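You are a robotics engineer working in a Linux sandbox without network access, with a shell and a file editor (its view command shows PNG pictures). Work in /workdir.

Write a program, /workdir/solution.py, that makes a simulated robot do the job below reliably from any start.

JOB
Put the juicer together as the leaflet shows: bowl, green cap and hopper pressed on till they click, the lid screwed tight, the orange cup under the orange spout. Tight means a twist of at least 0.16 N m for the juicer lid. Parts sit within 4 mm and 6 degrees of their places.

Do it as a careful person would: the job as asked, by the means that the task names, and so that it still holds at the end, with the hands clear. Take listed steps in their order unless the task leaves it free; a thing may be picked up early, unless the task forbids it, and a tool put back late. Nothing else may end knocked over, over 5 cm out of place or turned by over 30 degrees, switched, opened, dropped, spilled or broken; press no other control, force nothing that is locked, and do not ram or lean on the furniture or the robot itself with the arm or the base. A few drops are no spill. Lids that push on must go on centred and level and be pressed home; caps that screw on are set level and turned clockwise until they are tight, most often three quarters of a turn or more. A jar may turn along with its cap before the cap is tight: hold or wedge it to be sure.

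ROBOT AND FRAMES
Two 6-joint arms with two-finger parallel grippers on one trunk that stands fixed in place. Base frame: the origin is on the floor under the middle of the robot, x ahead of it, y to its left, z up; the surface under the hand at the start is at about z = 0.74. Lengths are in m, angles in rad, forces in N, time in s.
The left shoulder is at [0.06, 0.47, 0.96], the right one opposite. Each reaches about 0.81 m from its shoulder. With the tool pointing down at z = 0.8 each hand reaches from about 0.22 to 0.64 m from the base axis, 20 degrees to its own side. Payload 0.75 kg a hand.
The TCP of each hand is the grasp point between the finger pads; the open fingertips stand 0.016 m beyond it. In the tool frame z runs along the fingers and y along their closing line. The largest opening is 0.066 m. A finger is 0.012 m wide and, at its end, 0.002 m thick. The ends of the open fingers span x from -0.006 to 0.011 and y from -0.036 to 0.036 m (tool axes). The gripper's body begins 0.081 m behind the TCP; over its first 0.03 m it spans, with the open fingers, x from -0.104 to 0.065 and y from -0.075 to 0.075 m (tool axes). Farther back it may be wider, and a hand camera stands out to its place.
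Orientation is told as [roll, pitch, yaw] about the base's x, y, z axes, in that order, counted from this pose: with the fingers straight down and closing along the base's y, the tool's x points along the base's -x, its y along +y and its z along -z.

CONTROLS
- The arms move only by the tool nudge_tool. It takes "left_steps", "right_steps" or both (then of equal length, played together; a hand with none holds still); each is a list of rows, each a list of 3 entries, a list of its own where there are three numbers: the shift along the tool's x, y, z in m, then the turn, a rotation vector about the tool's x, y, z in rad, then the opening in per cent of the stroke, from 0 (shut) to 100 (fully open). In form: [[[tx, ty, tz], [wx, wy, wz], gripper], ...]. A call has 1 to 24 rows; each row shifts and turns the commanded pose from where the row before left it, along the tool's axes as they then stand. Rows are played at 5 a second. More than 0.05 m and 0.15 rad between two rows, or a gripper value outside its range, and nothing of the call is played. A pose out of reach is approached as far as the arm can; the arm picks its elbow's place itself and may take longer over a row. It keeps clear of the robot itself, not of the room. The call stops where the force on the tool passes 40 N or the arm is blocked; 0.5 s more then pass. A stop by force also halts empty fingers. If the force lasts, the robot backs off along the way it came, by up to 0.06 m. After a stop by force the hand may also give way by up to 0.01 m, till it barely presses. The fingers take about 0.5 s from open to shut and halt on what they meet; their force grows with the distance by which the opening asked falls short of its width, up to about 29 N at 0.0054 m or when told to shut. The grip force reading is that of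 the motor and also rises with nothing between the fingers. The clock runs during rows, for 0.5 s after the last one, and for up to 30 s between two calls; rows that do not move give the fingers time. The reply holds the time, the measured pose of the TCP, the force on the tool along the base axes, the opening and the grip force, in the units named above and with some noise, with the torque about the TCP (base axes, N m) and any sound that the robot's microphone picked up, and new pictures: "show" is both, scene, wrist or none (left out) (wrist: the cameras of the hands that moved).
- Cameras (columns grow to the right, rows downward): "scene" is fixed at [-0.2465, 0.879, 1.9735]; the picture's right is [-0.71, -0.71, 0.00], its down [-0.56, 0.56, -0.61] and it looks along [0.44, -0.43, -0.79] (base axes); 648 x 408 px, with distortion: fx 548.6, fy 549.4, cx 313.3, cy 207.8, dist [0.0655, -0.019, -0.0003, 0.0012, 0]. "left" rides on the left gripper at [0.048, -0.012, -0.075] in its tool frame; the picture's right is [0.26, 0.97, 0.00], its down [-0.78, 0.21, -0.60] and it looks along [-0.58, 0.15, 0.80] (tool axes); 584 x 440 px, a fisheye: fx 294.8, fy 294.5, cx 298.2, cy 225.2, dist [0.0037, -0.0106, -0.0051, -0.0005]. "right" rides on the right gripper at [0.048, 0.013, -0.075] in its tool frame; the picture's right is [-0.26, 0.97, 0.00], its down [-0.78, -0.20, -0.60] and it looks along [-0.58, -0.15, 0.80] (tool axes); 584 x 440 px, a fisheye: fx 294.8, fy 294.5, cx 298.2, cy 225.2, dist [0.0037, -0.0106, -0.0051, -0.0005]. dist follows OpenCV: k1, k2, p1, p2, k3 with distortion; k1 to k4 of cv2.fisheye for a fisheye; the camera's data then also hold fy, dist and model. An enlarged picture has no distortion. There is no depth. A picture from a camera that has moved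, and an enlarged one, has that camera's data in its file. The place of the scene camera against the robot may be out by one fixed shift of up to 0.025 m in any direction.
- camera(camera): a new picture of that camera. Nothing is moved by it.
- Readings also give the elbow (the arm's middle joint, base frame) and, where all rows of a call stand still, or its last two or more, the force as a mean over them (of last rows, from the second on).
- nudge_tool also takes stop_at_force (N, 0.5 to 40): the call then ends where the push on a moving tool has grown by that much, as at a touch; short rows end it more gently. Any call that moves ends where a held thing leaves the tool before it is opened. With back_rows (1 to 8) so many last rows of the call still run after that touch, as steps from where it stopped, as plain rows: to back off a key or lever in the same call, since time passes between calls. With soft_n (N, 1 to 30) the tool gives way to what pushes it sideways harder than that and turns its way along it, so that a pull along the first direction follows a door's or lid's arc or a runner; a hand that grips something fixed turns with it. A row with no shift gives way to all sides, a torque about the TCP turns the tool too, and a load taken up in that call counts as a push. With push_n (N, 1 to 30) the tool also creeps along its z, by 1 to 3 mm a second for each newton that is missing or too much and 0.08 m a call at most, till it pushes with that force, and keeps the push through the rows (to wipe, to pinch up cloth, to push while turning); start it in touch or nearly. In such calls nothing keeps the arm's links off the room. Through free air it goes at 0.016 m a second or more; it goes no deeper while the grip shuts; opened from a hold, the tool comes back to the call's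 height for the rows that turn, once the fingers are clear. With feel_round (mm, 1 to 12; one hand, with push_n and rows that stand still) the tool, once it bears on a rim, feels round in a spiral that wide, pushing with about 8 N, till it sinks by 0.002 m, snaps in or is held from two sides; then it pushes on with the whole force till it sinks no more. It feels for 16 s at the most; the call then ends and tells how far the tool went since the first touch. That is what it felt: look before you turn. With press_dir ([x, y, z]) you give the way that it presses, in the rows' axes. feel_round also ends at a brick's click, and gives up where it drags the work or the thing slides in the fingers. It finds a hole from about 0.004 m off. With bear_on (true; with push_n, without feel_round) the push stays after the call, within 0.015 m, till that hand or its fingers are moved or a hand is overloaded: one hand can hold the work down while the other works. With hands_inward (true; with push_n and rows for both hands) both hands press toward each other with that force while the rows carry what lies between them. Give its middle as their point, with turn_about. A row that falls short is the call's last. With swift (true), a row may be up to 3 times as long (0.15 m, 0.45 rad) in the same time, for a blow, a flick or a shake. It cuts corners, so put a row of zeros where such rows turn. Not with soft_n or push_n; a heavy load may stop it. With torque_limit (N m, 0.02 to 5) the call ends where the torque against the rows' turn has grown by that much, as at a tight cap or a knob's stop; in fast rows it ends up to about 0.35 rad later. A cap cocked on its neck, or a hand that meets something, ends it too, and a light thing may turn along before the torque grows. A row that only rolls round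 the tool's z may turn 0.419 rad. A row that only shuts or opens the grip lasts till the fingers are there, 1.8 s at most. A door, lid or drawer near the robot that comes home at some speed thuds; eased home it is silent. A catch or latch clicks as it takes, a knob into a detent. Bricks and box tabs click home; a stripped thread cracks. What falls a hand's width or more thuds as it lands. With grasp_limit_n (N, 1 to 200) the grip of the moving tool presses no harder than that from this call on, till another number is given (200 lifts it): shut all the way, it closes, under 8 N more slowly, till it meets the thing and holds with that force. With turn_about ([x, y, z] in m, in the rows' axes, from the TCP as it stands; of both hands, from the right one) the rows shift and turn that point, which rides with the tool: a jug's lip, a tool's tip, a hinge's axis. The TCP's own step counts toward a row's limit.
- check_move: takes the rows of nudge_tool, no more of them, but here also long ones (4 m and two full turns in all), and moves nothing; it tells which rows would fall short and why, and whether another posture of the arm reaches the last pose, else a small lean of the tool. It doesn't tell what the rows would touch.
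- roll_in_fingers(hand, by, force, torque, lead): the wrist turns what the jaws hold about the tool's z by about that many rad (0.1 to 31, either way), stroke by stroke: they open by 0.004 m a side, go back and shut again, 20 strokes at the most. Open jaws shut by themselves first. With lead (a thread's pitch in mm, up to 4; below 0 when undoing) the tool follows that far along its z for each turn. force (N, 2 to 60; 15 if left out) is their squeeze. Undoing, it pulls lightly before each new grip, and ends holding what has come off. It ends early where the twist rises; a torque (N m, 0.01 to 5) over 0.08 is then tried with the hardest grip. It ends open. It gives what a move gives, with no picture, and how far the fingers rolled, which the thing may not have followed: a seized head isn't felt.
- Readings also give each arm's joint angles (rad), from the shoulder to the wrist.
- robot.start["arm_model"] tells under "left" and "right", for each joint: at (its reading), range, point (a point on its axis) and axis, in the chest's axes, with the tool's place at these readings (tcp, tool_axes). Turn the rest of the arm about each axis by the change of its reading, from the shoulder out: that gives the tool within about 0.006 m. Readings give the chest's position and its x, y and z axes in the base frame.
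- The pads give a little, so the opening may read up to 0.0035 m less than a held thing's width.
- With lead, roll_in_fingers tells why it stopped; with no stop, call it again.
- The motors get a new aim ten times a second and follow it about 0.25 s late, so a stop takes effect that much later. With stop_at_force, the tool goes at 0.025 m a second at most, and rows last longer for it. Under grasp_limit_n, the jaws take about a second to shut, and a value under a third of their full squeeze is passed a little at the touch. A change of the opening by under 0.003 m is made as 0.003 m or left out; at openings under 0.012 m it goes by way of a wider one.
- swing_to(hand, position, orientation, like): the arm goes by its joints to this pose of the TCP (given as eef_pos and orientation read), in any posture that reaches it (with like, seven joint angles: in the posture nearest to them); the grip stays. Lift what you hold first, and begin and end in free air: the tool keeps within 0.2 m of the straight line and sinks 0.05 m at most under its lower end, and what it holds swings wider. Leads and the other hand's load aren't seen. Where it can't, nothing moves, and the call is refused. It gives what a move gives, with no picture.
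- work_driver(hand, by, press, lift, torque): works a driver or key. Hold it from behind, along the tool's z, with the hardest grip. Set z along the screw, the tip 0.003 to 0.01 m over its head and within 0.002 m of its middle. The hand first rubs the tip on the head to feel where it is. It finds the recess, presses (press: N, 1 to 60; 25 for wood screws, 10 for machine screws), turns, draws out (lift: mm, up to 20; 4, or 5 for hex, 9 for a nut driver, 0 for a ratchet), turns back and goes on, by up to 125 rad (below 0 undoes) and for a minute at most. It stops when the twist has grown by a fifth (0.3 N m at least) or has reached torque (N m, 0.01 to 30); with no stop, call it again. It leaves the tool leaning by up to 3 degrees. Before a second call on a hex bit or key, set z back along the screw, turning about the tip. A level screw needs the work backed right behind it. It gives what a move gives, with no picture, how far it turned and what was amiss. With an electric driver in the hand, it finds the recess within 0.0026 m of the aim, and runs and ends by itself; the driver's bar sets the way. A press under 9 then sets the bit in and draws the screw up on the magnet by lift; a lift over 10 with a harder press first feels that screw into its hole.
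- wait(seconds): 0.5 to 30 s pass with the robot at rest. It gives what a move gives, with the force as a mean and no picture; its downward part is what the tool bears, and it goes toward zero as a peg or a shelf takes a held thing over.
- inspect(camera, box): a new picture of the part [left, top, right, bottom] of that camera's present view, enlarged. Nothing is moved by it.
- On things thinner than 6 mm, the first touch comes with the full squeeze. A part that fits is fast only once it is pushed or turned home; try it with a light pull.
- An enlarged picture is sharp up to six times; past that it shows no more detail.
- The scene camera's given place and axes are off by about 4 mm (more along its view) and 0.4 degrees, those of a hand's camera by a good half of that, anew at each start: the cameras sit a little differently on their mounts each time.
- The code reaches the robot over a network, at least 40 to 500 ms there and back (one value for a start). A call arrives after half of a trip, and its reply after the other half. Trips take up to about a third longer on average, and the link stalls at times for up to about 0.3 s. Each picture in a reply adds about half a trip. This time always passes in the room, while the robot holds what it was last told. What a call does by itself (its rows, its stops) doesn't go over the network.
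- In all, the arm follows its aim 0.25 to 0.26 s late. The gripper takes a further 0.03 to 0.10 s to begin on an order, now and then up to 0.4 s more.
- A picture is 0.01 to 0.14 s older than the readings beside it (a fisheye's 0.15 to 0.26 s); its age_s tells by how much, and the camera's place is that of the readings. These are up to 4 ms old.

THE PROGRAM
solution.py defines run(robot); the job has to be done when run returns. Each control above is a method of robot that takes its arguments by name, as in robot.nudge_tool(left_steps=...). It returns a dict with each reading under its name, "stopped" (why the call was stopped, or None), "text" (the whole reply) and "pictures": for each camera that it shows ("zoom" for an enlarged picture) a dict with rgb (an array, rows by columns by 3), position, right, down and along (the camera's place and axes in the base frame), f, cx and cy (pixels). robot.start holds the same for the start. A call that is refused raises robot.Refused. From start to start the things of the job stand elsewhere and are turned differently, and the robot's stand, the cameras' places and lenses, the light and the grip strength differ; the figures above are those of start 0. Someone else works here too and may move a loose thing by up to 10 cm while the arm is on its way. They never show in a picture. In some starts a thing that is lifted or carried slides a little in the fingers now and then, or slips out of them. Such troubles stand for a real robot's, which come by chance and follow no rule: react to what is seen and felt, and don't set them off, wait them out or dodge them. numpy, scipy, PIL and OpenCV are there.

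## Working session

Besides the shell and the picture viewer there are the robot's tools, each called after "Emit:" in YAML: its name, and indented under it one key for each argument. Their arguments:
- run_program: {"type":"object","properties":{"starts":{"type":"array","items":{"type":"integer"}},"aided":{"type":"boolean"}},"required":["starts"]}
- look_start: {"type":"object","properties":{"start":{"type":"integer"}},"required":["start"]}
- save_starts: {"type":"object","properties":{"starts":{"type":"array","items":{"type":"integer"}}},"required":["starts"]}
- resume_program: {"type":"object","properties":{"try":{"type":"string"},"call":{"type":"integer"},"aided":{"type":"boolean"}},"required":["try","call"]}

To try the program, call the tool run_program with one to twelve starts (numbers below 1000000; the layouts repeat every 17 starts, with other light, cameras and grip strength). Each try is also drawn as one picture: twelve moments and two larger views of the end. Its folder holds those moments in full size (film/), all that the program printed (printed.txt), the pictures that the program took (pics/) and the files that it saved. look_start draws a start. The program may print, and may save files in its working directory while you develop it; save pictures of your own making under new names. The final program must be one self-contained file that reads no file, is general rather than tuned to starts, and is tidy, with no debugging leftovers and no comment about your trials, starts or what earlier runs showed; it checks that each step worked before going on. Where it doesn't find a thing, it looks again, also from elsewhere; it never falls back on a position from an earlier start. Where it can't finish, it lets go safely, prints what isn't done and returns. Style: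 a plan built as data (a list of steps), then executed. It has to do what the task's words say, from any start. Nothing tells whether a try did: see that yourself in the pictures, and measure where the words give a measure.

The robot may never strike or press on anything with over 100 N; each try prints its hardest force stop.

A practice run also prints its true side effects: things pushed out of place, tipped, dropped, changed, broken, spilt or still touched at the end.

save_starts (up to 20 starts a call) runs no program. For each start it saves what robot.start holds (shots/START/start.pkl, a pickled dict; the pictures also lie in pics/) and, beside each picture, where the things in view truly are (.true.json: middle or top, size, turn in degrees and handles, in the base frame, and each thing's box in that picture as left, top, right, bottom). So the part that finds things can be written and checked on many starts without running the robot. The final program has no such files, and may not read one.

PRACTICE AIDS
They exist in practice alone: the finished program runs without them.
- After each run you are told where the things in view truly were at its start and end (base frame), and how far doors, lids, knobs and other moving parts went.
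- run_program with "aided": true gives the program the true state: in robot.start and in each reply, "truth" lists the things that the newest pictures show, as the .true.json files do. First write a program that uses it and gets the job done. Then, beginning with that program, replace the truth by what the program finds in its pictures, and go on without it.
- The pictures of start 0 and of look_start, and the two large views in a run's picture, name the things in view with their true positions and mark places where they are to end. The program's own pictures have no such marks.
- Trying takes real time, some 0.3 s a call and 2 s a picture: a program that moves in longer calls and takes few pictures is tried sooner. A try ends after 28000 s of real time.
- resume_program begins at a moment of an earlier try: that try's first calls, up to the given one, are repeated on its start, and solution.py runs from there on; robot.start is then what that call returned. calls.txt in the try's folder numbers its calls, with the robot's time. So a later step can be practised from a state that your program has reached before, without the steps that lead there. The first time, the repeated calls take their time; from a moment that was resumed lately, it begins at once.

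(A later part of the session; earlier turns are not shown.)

View /workdir/v/m0.png

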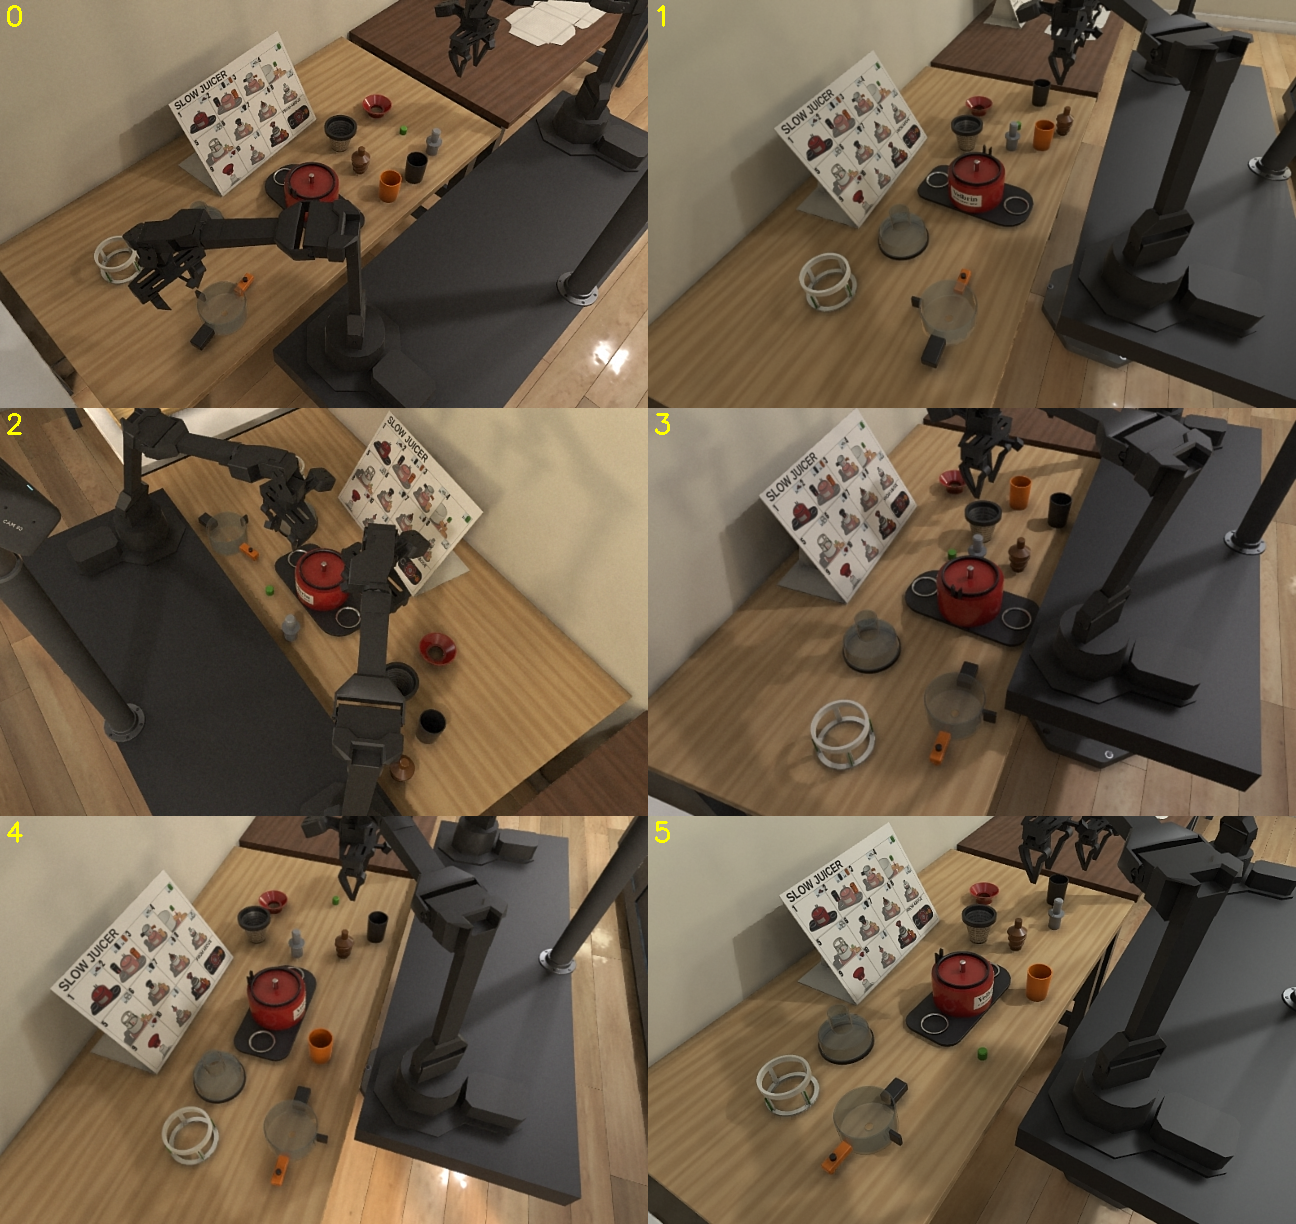

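View /workdir/v/m1.png

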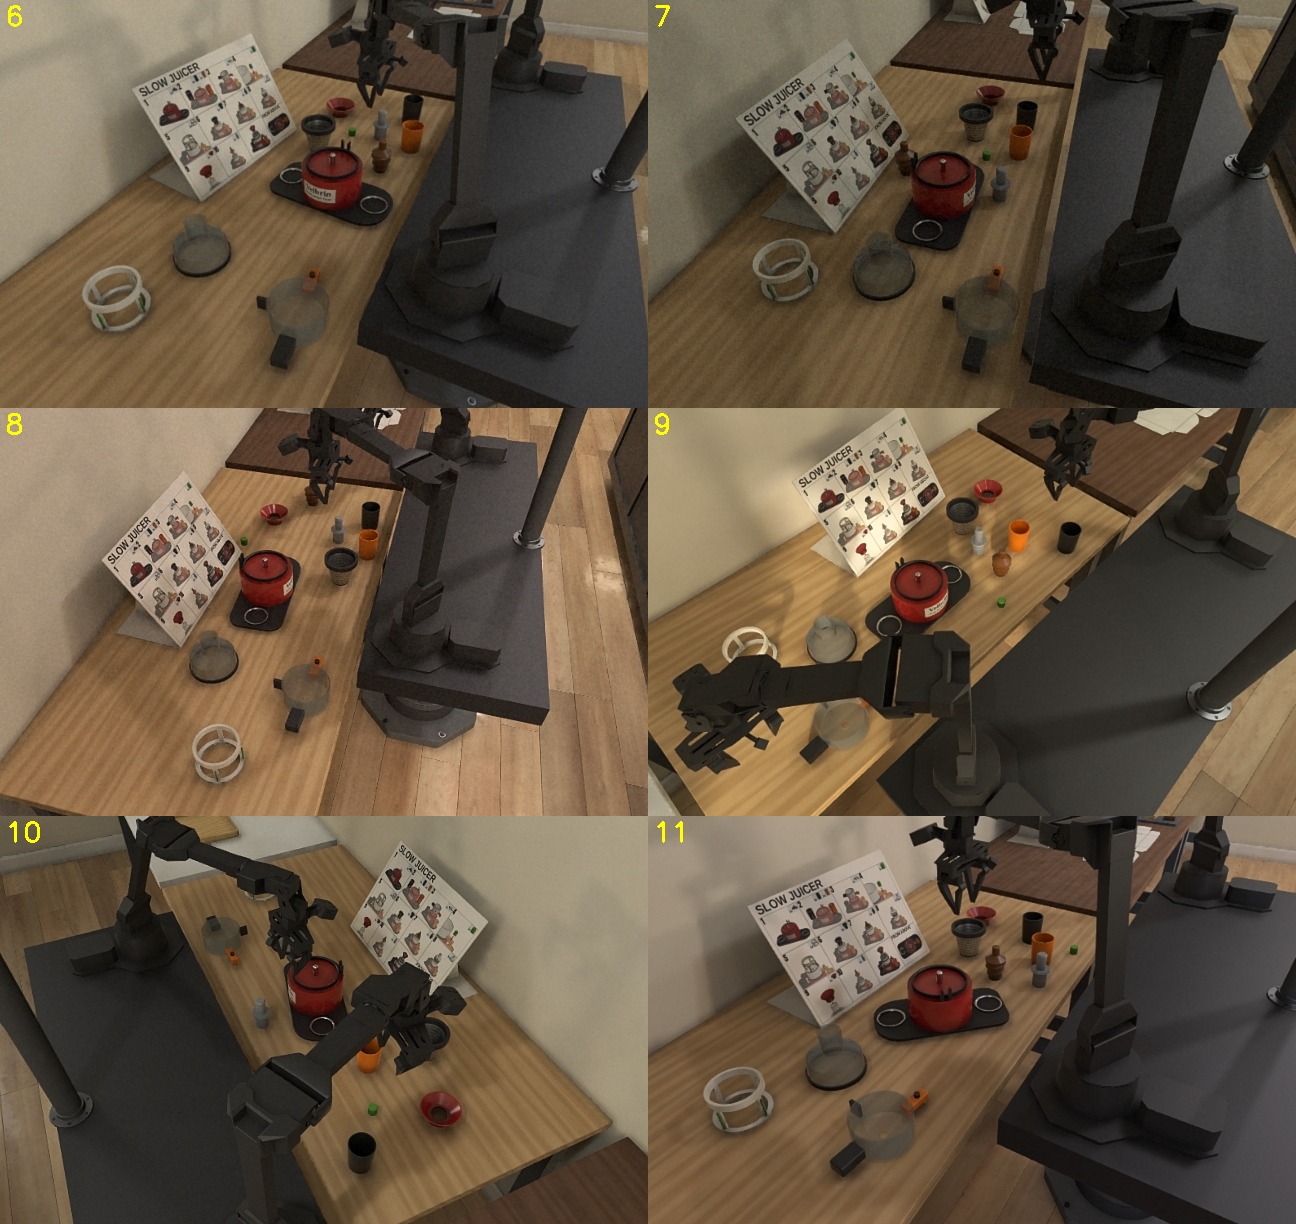

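View /workdir/v/m2.png

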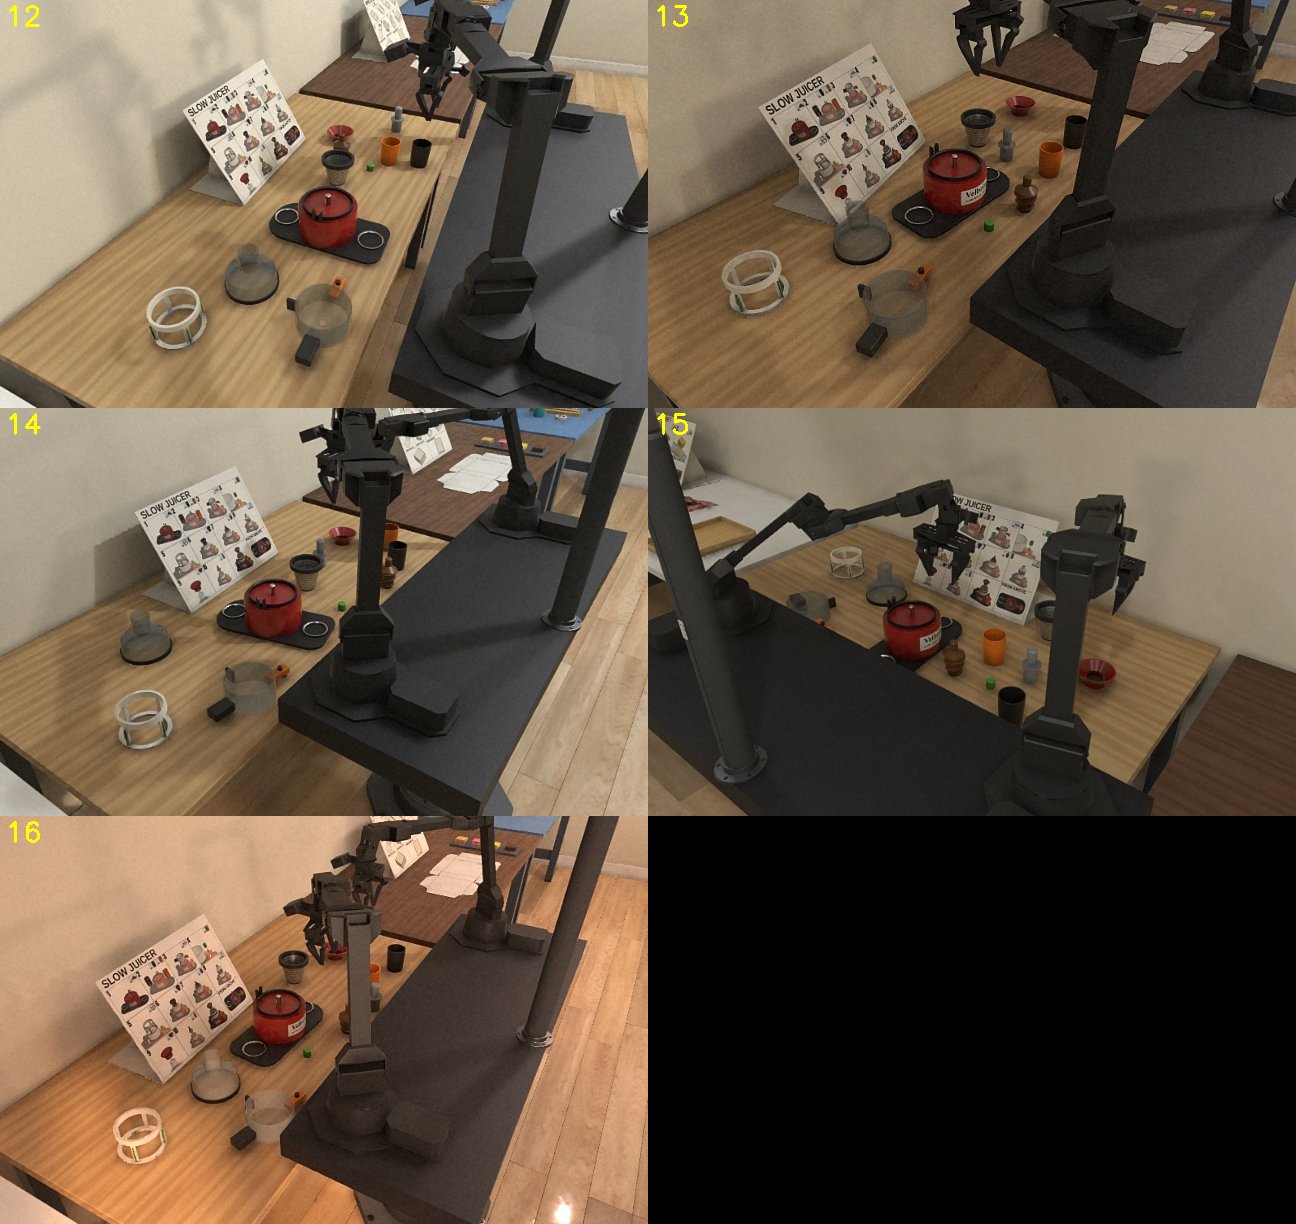

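```bash
cd /workdir; cat > solution.py <<'E'
import numpy as np, cv2, json
def run(robot):
    tr = robot.start.get('truth')
    print(tr)
    things = tr['things'] if isinstance(tr, dict) and 'things' in tr else tr
    def z(name, cam, box):
        r = robot.inspect(camera=cam, box=box)
        p = r['pictures']['zoom']
        print(name, {k: v for k, v in p.items() if k != 'rgb'}, p['rgb'].shape)
        cv2.imwrite(f'z_{name}.png', p['rgb'][..., ::-1])
        return r
    r = z('leaf', 'scene', [90, 30, 300, 215])
    print(r['text'])
    z('leaf1', 'scene', [100, 70, 200, 150])
    z('leaf2', 'scene', [180, 35, 280, 115])
    z('leaf3', 'scene', [130, 130, 230, 210])
    z('leaf4', 'scene', [190, 95, 290, 175])
    z('base', 'scene', [220, 130, 370, 240])
    z('bowl', 'scene', [175, 265, 295, 365])
    z('lid', 'scene', [145, 200, 235, 280])
    z('wiper', 'scene', [45, 240, 135, 320])
    z('small', 'scene', [295, 80, 435, 180])
E
```

```text
(no output)
```

Emit:
run_program:
  starts: [11]
  aided: true

```text
start 11: the program ran to its end; ended at 4 s after 10 calls; force stops 0; side effects: none; picture: runs/003_start11/film.png
truly, at the start (base frame, m): juicer base middle [0.473, 0.311, 0.802], turned 44.0 degrees; juice cup middle [0.361, -0.032, 0.779], turned 73.0 degrees; pulp cup middle [0.436, -0.137, 0.779], turned 107.0 degrees; wiper frame middle [0.639, 0.751, 0.775], turned -168.0 degrees; juicer strainer middle [0.562, 0.018, 0.782], turned -90.0 degrees; juicer auger middle [0.437, 0.095, 0.787], turned 90.0 degrees; food pusher middle [0.322, 0.07, 0.786], turned 102.0 degrees; juicer bowl middle [0.384, 0.664, 0.77], turned -98.0 degrees; drip stop cap middle [0.301, -0.127, 0.751], turned 164.0 degrees; juicer lid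 middle [0.565, 0.576, 0.792], turned -89.0 degrees; juicer hopper middle [0.616, -0.16, 0.758], turned -115.0 degrees; juicer leaflet middle [0.767, 0.276, 0.873], turned -94.0 degrees
truly, at the end (base frame, m): juicer base middle [0.473, 0.311, 0.802], turned 44.0 degrees; juice cup middle [0.361, -0.032, 0.779], turned 73.0 degrees; pulp cup middle [0.436, -0.137, 0.779], turned 107.0 degrees; wiper frame middle [0.639, 0.751, 0.775], turned -168.0 degrees; juicer strainer middle [0.562, 0.018, 0.782], turned -90.0 degrees; juicer auger middle [0.437, 0.095, 0.787], turned 90.0 degrees; food pusher middle [0.322, 0.07, 0.786], turned 102.0 degrees; juicer bowl middle [0.384, 0.664, 0.77], turned -98.0 degrees; drip stop cap middle [0.301, -0.127, 0.751], turned 164.0 degrees; juicer lid middle [0.565, 0.576, 0.792], turned -89.0 degrees; juicer hopper middle [0.616, -0.16, 0.758], turned -115.0 degrees; juicer leaflet middle [0.767, 0.276, 0.873], turned -94.0 degrees
.5358, -0.7852]), 'along': array([ 0.3937, -0.6793, -0.6192]), 'f': 1100.7, 'cx': 586.3, 'cy': 394.3, 'age_s': 0.095} (411, 648, 3)
2.24 times; it has an f, cx and cy of its own
leaf1 {'position': array([-0.0365,  1.0991,  1.4721]), 'right': array([-0.8652, -0.5014,  0.    ]), 'down': array([-0.3105,  0.5358, -0.7852]), 'along': array([ 0.3937, -0.6793, -0.6192]), 'f': 2537.2, 'cx': 1159.4, 'cy': 705.1, 'age_s': 0.092} (411, 648, 3)
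leaf2 {'position': array([-0.0365,  1.0991,  1.4721]), 'right': array([-0.8652, -0.5014,  0.    ]), 'down': array([-0.3105,  0.5358, -0.7852]), 'along': array([ 0.3937, -0.6793, -0.6192]), 'f': 2550.2, 'cx': 753.9, 'cy': 888.5, 'age_s': 0.085} (411, 648, 3)
leaf3 {'position': array([-0.0365,  1.0991,  1.4721]), 'right': array([-0.8652, -0.5014,  0.    ]), 'down': array([-0.3105,  0.5358, -0.7852]), 'along': array([ 0.3937, -0.6793, -0.6192]), 'f': 2532.1, 'cx': 1006.9, 'cy': 399.2, 'age_s': 0.089} (411, 648, 3)
leaf4 {'position': array([-0.0365,  1.0991,  1.4721]), 'right': array([-0.8652, -0.5014,  0.    ]), 'down': array([-0.3105,  0.5358, -0.7852]), 'along': array([ 0.3937, -0.6793, -0.6192]), 'f': 2534.7, 'cx': 701.0, 'cy': 578.8, 'age_s': 0.085} (411, 648, 3)
base {'position': array([-0.0365,  1.0991,  1.4721]), 'right': array([-0.8652, -0.5014,  0.    ]), 'down': array([-0.3105,  0.5358, -0.7852]), 'along': array([ 0.3937, -0.6793, -0.6192]), 'f': 1839.1, 'cx': 392.2, 'cy': 290.2, 'age_s': 0.092} (411, 648, 3)
bowl {'position': array([-0.0365,  1.0991,  1.4721]), 'right': array([-0.8652, -0.5014,  0.    ]), 'down': array([-0.3105,  0.5358, -0.7852]), 'along': array([ 0.3937, -0.6793, -0.6192]), 'f': 2034.8, 'cx': 646.8, 'cy': -235.6, 'age_s': 0.066} (411, 648, 3)
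lid {'position': array([-0.0365,  1.0991,  1.4721]), 'right': array([-0.8652, -0.5014,  0.    ]), 'down': array([-0.3105,  0.5358, -0.7852]), 'along': array([ 0.3937, -0.6793, -0.6192]), 'f': 2529.5, 'cx': 955.7, 'cy': 40.0, 'age_s': 0.093} (411, 648, 3)
wiper {'position': array([-0.0365,  1.0991,  1.4721]), 'right': array([-0.8652, -0.5014,  0.    ]), 'down': array([-0.3105,  0.5358, -0.7852]), 'along': array([ 0.3937, -0.6793, -0.6192]), 'f': 2547.7, 'cx': 1466.7, 'cy': -164.6, 'age_s': 0.066} (411, 648, 3)
small {'position': array([-0.0365,  1.0991,  1.4721]), 'right': array([-0.8652, -0.5014,  0.    ]), 'down': array([-0.3105,  0.5358, -0.7852]), 'along': array([ 0.3937, -0.6793, -0.6192]), 'f': 2028.1, 'cx': 111.7, 'cy': 524.4, 'age_s': 0.083} (411, 648, 3)
```

```bash
cd /workdir; ls -R runs/003_start11; head -c 3000 runs/003_start11/printed.txt; cat runs/003_start11/calls.txt; cat > mm.py <<'E'
import sys, cv2, numpy as np
out=sys.argv[1]; n=int(sys.argv[2]); fs=sys.argv[3:]
ims=[cv2.imread(f) for f in fs]
h=max(i.shape[0] for i in ims); w=max(i.shape[1] for i in ims)
P=[]
for i,f in zip(ims,fs):
    c=np.zeros((h,w,3),np.uint8); c[:i.shape[0],:i.shape[1]]=i
    cv2.putText(c,f.split('/')[-1][:-4],(3,14),0,0.5,(0,255,255),1); P.append(c)
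while len(P)%n: P.append(P[0]*0)
cv2.imwrite(out,np.vstack([np.hstack(P[k:k+n]) for k in range(0,len(P),n)]))
E
cd runs/003_start11; python3 ../../mm.py ../../v/a.png 2 z_leaf1.png z_leaf2.png z_leaf3.png z_leaf4.png;python3 ../../mm.py ../../v/b.png 2 z_base.png z_bowl.png z_lid.png z_wiper.png z_small.png z_leaf.png
```

```text
runs/003_start11:
calls.txt
film
film.png
pics
printed.txt
solution.py
z_base.png
z_bowl.png
z_leaf.png
z_leaf1.png
z_leaf2.png
z_leaf3.png
z_leaf4.png
z_lid.png
z_small.png
z_wiper.png

runs/003_start11/film:
00_0s.png
01_0s.png
02_0s.png
03_0s.png
04_0s.png
05_0s.png
06_4s.png
07_4s.png
08_4s.png
09_4s.png
10_4s.png
11_4s.png

runs/003_start11/pics:
000_left.json
000_left.png
000_right.json
000_right.png
000_scene.json
000_scene.png
001_zoom.json
001_zoom.png
002_zoom.json
002_zoom.png
003_zoom.json
003_zoom.png
004_zoom.json
004_zoom.png
005_zoom.json
005_zoom.png
006_zoom.json
006_zoom.png
007_zoom.json
007_zoom.png
008_zoom.json
008_zoom.png
009_zoom.json
009_zoom.png
010_zoom.json
010_zoom.png
[{'name': 'juicer base', 'centre': [0.473, 0.311, 0.802], 'size': [0.316, 0.152, 0.125], 'yaw': 44.0, 'tilt': 0, 'foot_top_z': [0.74, 0.865]}, {'name': 'juice cup', 'centre': [0.361, -0.032, 0.779], 'size': [0.06, 0.06, 0.078], 'yaw': 73.0, 'tilt': 0, 'foot_top_z': [0.74, 0.818]}, {'name': 'pulp cup', 'centre': [0.436, -0.137, 0.779], 'size': [0.06, 0.06, 0.078], 'yaw': 107.0, 'tilt': 0, 'foot_top_z': [0.74, 0.818]}, {'name': 'wiper frame', 'centre': [0.639, 0.751, 0.775], 'size': [0.107, 0.107, 0.07], 'yaw': -168.0, 'tilt': 0, 'foot_top_z': [0.74, 0.81]}, {'name': 'juicer strainer', 'centre': [0.562, 0.018, 0.782], 'size': [0.098, 0.098, 0.085], 'yaw': -90.0, 'tilt': 0, 'foot_top_z': [0.74, 0.825]}, {'name': 'juicer auger', 'centre': [0.437, 0.095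, 0.787], 'size': [0.059, 0.058, 0.094], 'yaw': 90.0, 'tilt': 0, 'foot_top_z': [0.74, 0.834]}, {'name': 'food pusher', 'centre': [0.322, 0.07, 0.786], 'size': [0.048, 0.048, 0.092], 'yaw': 102.0, 'tilt': 0, 'foot_top_z': [0.74, 0.832]}, {'name': 'juicer bowl', 'centre': [0.384, 0.664, 0.77], 'size': [0.222, 0.14, 0.06], 'yaw': -98.0, 'tilt': 0, 'foot_top_z': [0.74, 0.8]}, {'name': 'drip stop cap', 'centre': [0.301, -0.127, 0.751], 'size': [0.022, 0.022, 0.022], 'yaw': 164.0, 'tilt': 0, 'foot_top_z': [0.74, 0.762]}, {'name': 'juicer lid', 'centre': [0.565, 0.576, 0.792], 'size': [0.125, 0.125, 0.105], 'yaw': -89.0, 'tilt': 0, 'foot_top_z': [0.74, 0.845]}, {'name': 'juicer hopper', 'centre': [0.616, -0.16, 0.758], 'size': [0.094, 0.094, 0.036], 'yaw': -115.0, 'tilt': 0, 'foot_top_z': [0.74, 0.776]}, {'name': 'juicer leaflet', 'centre': [0.767, 0.276, 0.873], 'size': [0.42, 0.193, 0.265], 'yaw': -94.0, 'tilt': 0, 'foot_top_z': [0.74, 1.005]}]
leaf {'position': array([-0.0365,  1.0991,  1.4721]), 'right': array([-0.8652, -0.5014,  0.    ]), 'down': array([-0.3105,  0.5358, -0.7852]), 'along': array([ 0.3937, -0.6793, -0.6192]), 'f': 1100.7, 'cx': 586.3, 'cy': 394.3, 'age_s': 0.095} (411, 648, 3)
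2.24 times; it has an f, cx and cy of its own
leaf1 {'position': array([-0.0365,  1.0991,  1.4721]), 'right': array([-0.8652, -0.5014,  0.    ]), 'down': array([-0.3105,  0.5358, -0.7852]), 'along': array([ 0.3937, -0.6793, -0.6192]), 'f': 2537.2, 'cx': 1159.4, 'cy': 705.1, 'age_s': 0.092} (411, 648, 3)
leaf2 {'position': array([-0.0365,  1.0991,  1.4721]), 'right': array([-0.8652, -0.5014,  0.    ]), 'down': array([-0.3105,  0.5358, -0.7852]), 'along': array([ 0.3937, -0.6793, -0.6192]), 'f': 2550.2, 'cx': 753.9, 'cy': 888.5, 'age_s': 0.085} (411, 648, 3)
leaf3 {'position': array([-0.0365,  1.0991,  1.4721]), 'right': array([-0.8652, -0.5014,  0.    ]), 'down': array([-0.3105,  0.5358, -0.7852]), 'along': array([ 0.3937, -0.6793, -0.6192]), 'f': 2532.1, 'cx': 1006.9, 'cy': 399.2, 'age_s': 0.089} (411, 648, 3)
leaf4 {'position': array([-0.0365,  1.0991,  1.4721]), 'right': array([-0.8652, -0.5014,  0.    ]), 'down': array([-0.3105,  0.5358, -0.7852]), 'along': array([ 0.3937, -0.6793, -0.6192]), 'f': 2534.7, 'cx': 71 0.2 s inspect
2 0.6 s inspect
3 1.1 s inspect
4 1.5 s inspect
5 1.9 s inspect
6 2.4 s inspect
7 2.8 s inspect
8 3.3 s inspect
9 3.7 s inspect
10 4.2 s inspect
```

View /workdir/v/a.png

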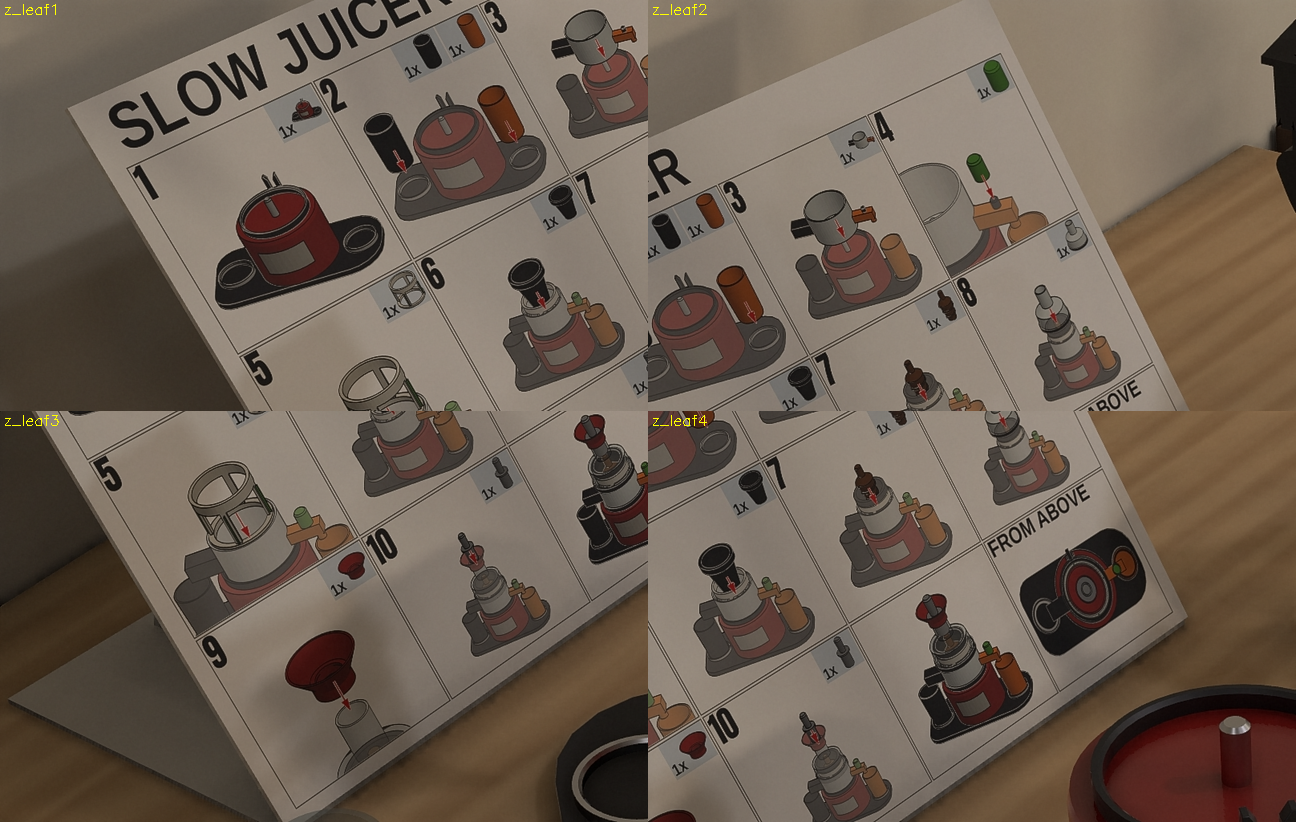

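View /workdir/v/b.png

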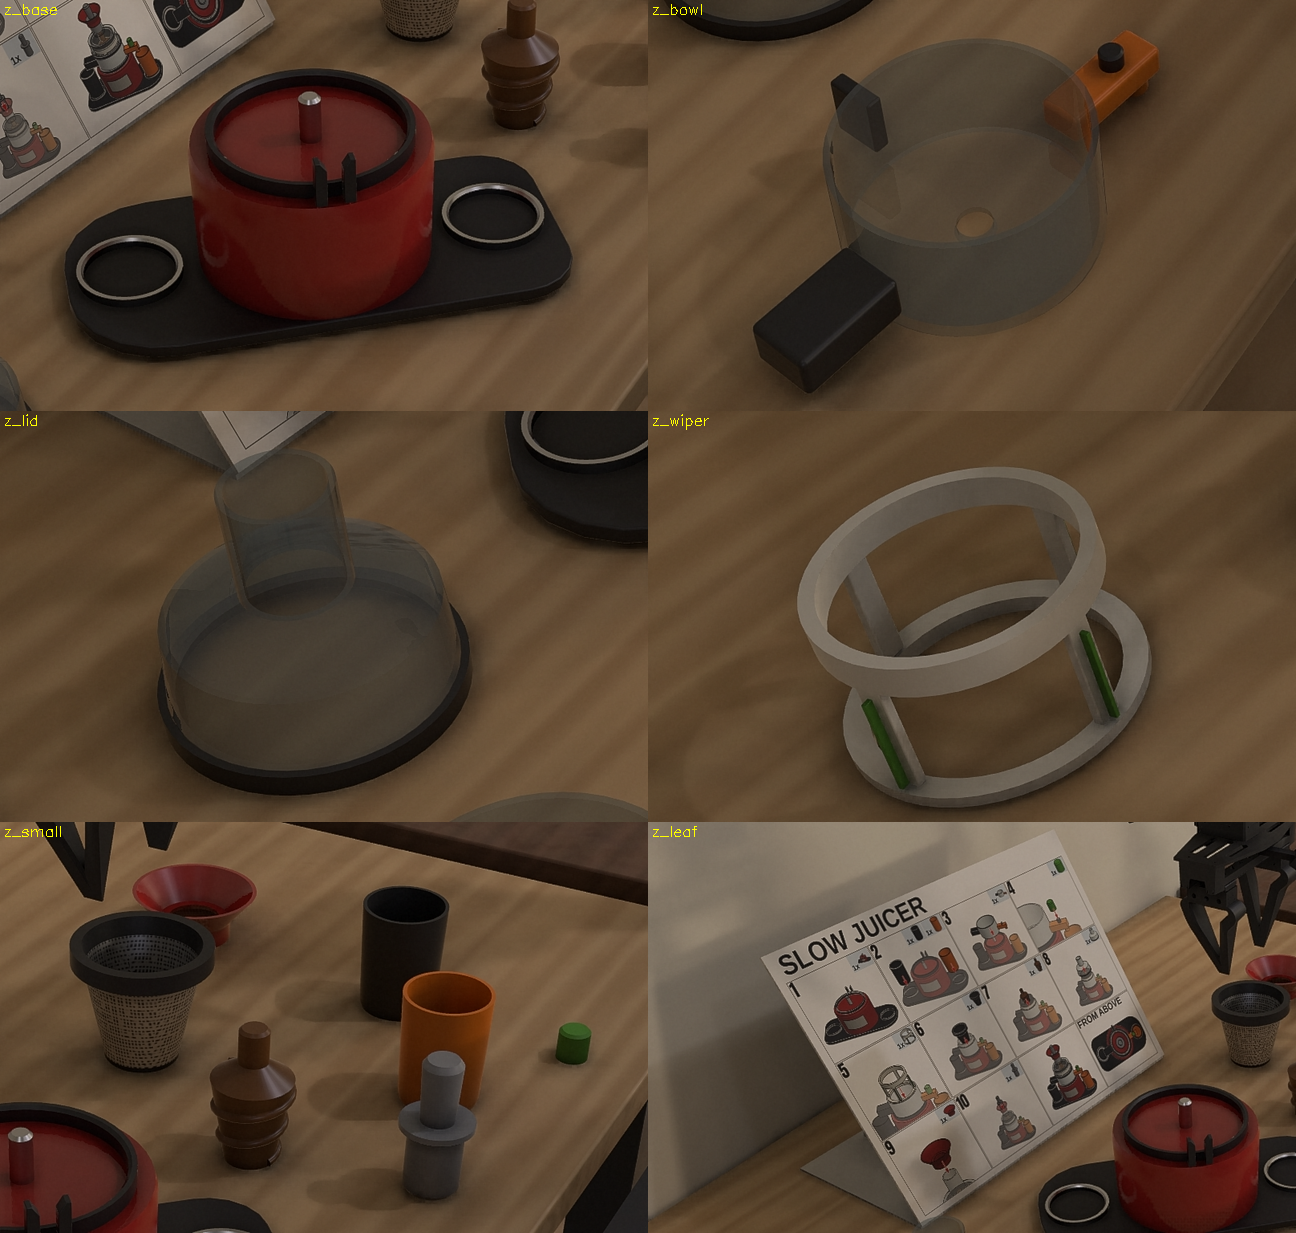

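View /workdir/runs/003_start11/film.png

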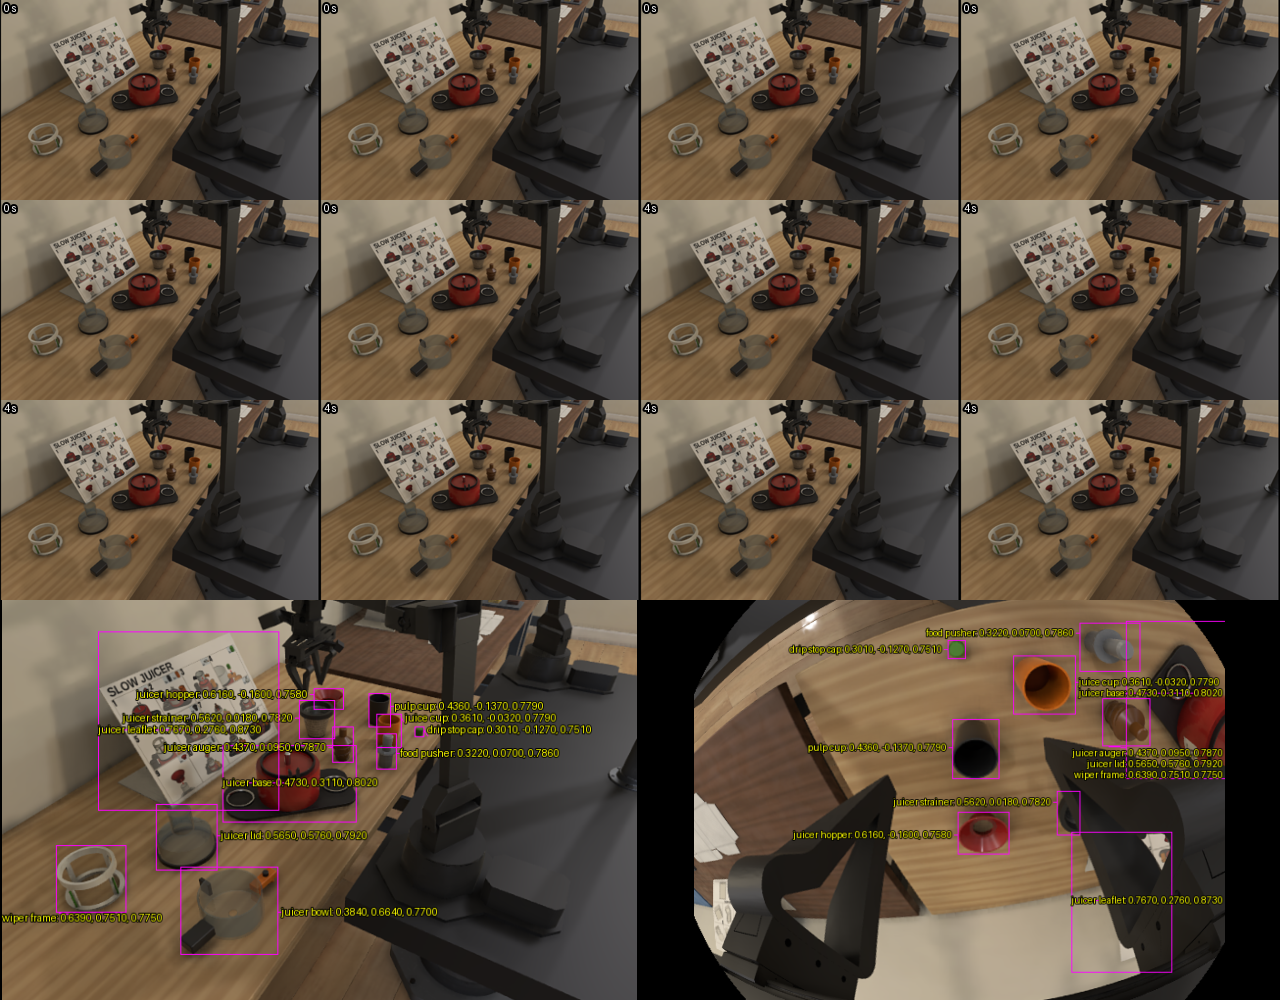

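```bash
cd /workdir; cat > solution.py <<'E'
import numpy as np, cv2, json, os, time, pickle
from scipy.spatial.transform import Rotation as Rot
R0=np.diag([-1.,1,-1])
def pose(r,h):
    return np.array(r[h+'_eef_pos']), Rot.from_euler('xyz',r[h+'_orientation']).as_matrix()@R0
def run(robot):
    print(os.getcwd(), os.listdir('/workdir') if os.path.exists('/workdir') else None, os.cpu_count())
    r=robot.start
    p,R=pose(r,'left')
    print(p)
    for k in range(3):
        r=robot.nudge_tool(left_steps=[[[0,0,0],[0,0,0],100]]*2)
        print(r['t'],r['left_eef_pos'],r['left_orientation'])
    print(r['text']); print(r.keys())
    cmd=p.copy()
    def go(d,n=1,**kw):
        nonlocal cmd
        t0=time.time()
        r=robot.nudge_tool(left_steps=[[list(R.T@np.array(d)/n),[0,0,0],100]]*n,**kw)
        cmd=cmd+d
        print(round(time.time()-t0,2),r['t'],d,'err',np.round((np.array(r['left_eef_pos'])-cmd)*1000,1),r['left_orientation'],r['left_wrist_force'],r['stopped'])
        return r
    for k in range(8): go([0.001,0,0])
    for k in range(8): go([-0.001,0,0])
    for k in range(8): go([0,0.001,0])
    for k in range(8): go([0,-0.001,0])
    for k in range(8): go([0,0,0.001])
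    for k in range(8): go([0,0,-0.001])
    go([0,0.1,0],4); go([0,0,0]); go([0,0,0])
    go([0,0.25,0],10); go([0,0,0]); 
    r=go([-0.04,0.12,-0.1],6,show='wrist')
    r=robot.camera(camera='left')
    print(r['text'])
    for box in ([200,20,400,170],[0,0,584,440],[20,20,120,100],[250,50,350,125]):
        t0=time.time()
        r=robot.inspect(camera='left',box=box)
        print(time.time()-t0,box,r['text'],{k:(v if k!='rgb' else v.shape) for k,v in r['pictures']['zoom'].items()})
    r=robot.check_move(left_steps=[[[-0.5,0,0],[0,0,0],100]])
    print(r['text'])
    r=robot.wait(seconds=0.5); print(r['text'])
E
```

```text
(no output)
```

Emit:
run_program:
  starts: [11]

```text
start 11: the program ran to its end; ended at 66 s after 64 calls; force stops 0; side effects: none; picture: runs/004_start11/film.png
truly, at the start (base frame, m): juicer base middle [0.473, 0.311, 0.802], turned 44.0 degrees; juice cup middle [0.361, -0.032, 0.779], turned 73.0 degrees; pulp cup middle [0.436, -0.137, 0.779], turned 107.0 degrees; wiper frame middle [0.639, 0.751, 0.775], turned -168.0 degrees; juicer strainer middle [0.562, 0.018, 0.782], turned -90.0 degrees; juicer auger middle [0.437, 0.095, 0.787], turned 90.0 degrees; food pusher middle [0.322, 0.07, 0.786], turned 102.0 degrees; juicer bowl middle [0.384, 0.664, 0.77], turned -98.0 degrees; drip stop cap middle [0.301, -0.127, 0.751], turned 164.0 degrees; juicer lid middle [0.565, 0.576, 0.792], turned -89.0 degrees; juicer hopper middle [0.616, -0.16, 0.758], turned -115.0 degrees; juicer leaflet middle [0.767, 0.276, 0.873], turned -94.0 degrees
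truly, at the end (base frame, m): juicer base middle [0.473, 0.311, 0.802], turned 44.0 degrees; juice cup middle [0.361, -0.032, 0.779], turned 73.0 degrees; pulp cup middle [0.436, -0.137, 0.779], turned 107.0 degrees; wiper frame middle [0.639, 0.751, 0.775], turned -168.0 degrees; juicer strainer middle [0.562, 0.018, 0.782], turned -90.0 degrees; juicer auger middle [0.437, 0.095, 0.787], turned 90.0 degrees; food pusher middle [0.322, 0.07, 0.786], turned 102.0 degrees; juicer bowl middle [0.384, 0.664, 0.77], turned -98.0 degrees; drip stop cap middle [0.301, -0.127, 0.751], turned 164.0 degrees; juicer lid middle [0.565, 0.576, 0.792], turned -89.0 degrees; juicer hopper middle [0.616, -0.16, 0.758], turned -115.0 degrees
[-7.1, -2.8, -2.8] None
0.62 60.1 [0, 0, 0] err [-1.  -2.9 -0.2] [-0.011, 0.007, 0.0] [-6.4, -3.0, -2.6] None
1.77 62.1 [-0.04, 0.12, -0.1] err [ 3.1 -3.3  1.8] [-0.009, -0.002, 0.0] [0.0, -1.0, 1.7] None
taken
0.9029998779296875 [200, 20, 400, 170] 2.30 times; it has an f, cx and cy of its own {'position': array([0.344 , 0.7344, 1.006 ]), 'right': array([-0.2566,  0.9665, -0.0099]), 'down': array([0.775 , 0.2118, 0.5954]), 'along': array([ 0.5775,  0.1451, -0.8034]), 'f': 678.4, 'cx': 285.9, 'cy': 656.6, 'age_s': 0.228, 'rgb': (584, 584, 3)}
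0.7796630859375 [0, 0, 584, 440] 0.46 times; it has an f, cx and cy of its own {'position': array([0.344 , 0.7344, 1.0059]), 'right': array([-0.2566,  0.9665, -0.01  ]), 'down': array([0.7751, 0.212 , 0.5952]), 'along': array([ 0.5773,  0.145 , -0.8035]), 'f': 136.1, 'cx': 291.8, 'cy': 291.8, 'age_s': 0.201, 'rgb': (584, 584, 3)}
0.905057430267334 [20, 20, 120, 100] 1.22 times; it has an f, cx and cy of its own {'position': array([0.344 , 0.7344, 1.0058]), 'right': array([-0.2567,  0.9665, -0.0101]), 'down': array([0.7752, 0.2121, 0.5951]), 'along': array([ 0.5772,  0.145 , -0.8036]), 'f': 360.8, 'cx': 773.5, 'cy': 773.5, 'age_s': 0.218, 'rgb': (584, 584, 3)}
0.8506150245666504 [250, 50, 350, 125] 5.07 times; it has an f, cx and cy of its own {'position': array([0.3439, 0.7344, 1.0057]), 'right': array([-0.2568,  0.9664, -0.0101]), 'down': array([0.7752, 0.2122, 0.5949]), 'along': array([ 0.5771,  0.1449, -0.8037]), 'f': 1495.6, 'cx': 281.1, 'cy': 1068.9, 'age_s': 0.215, 'rgb': (584, 584, 3)}
left hand would fall short: row 1 (row 1: the arm is stretched; short by 0.319 m and 0.0 rad; no clear posture reaches the last pose from here)
t: 66.2
left_eef_pos: [0.3906, 0.7461, 0.9302]
left_orientation: [-0.01, 0.0, 0.0]
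left_wrist_force: [-0.1, -1.6, 2.5]
left_mean force: [-0.53, -0.88, 1.86]
left_wrist_torque: [-0.07, 0.06, 0.0]
left_gripper_width: 0.0661
left_finger_force: 0.0
left_joint angles: [-0.7, 0.312, 0.0, 1.59, 0.007, 1.248, -0.702]
left_elbow: [0.174, 0.5659, 1.2271]
right_eef_pos: [0.3298, -0.1292, 1.044]
right_orientation: [-0.012, 0.012, 0.0]
right_wrist_force: [-0.9, -0.1, 0.0]
right_mean force: [0.12, 0.32, -0.13]
right_wrist_torque: [0.0, 0.01, 0.01]
right_gripper_width: 0.0661
right_finger_force: 0.0
right_joint angles: [0.901, 0.272, 0.0, 1.262, 0.002, 1.623, 0.901]
right_elbow: [0.146, -0.3622, 1.2331]
chest position: [0.0, -0.0001, 0.96]
chest axes: [[1.0, 0.0, 0.0], [0.0, 1.0, 0.0], [0.0, 0.0, 1.0]]
```

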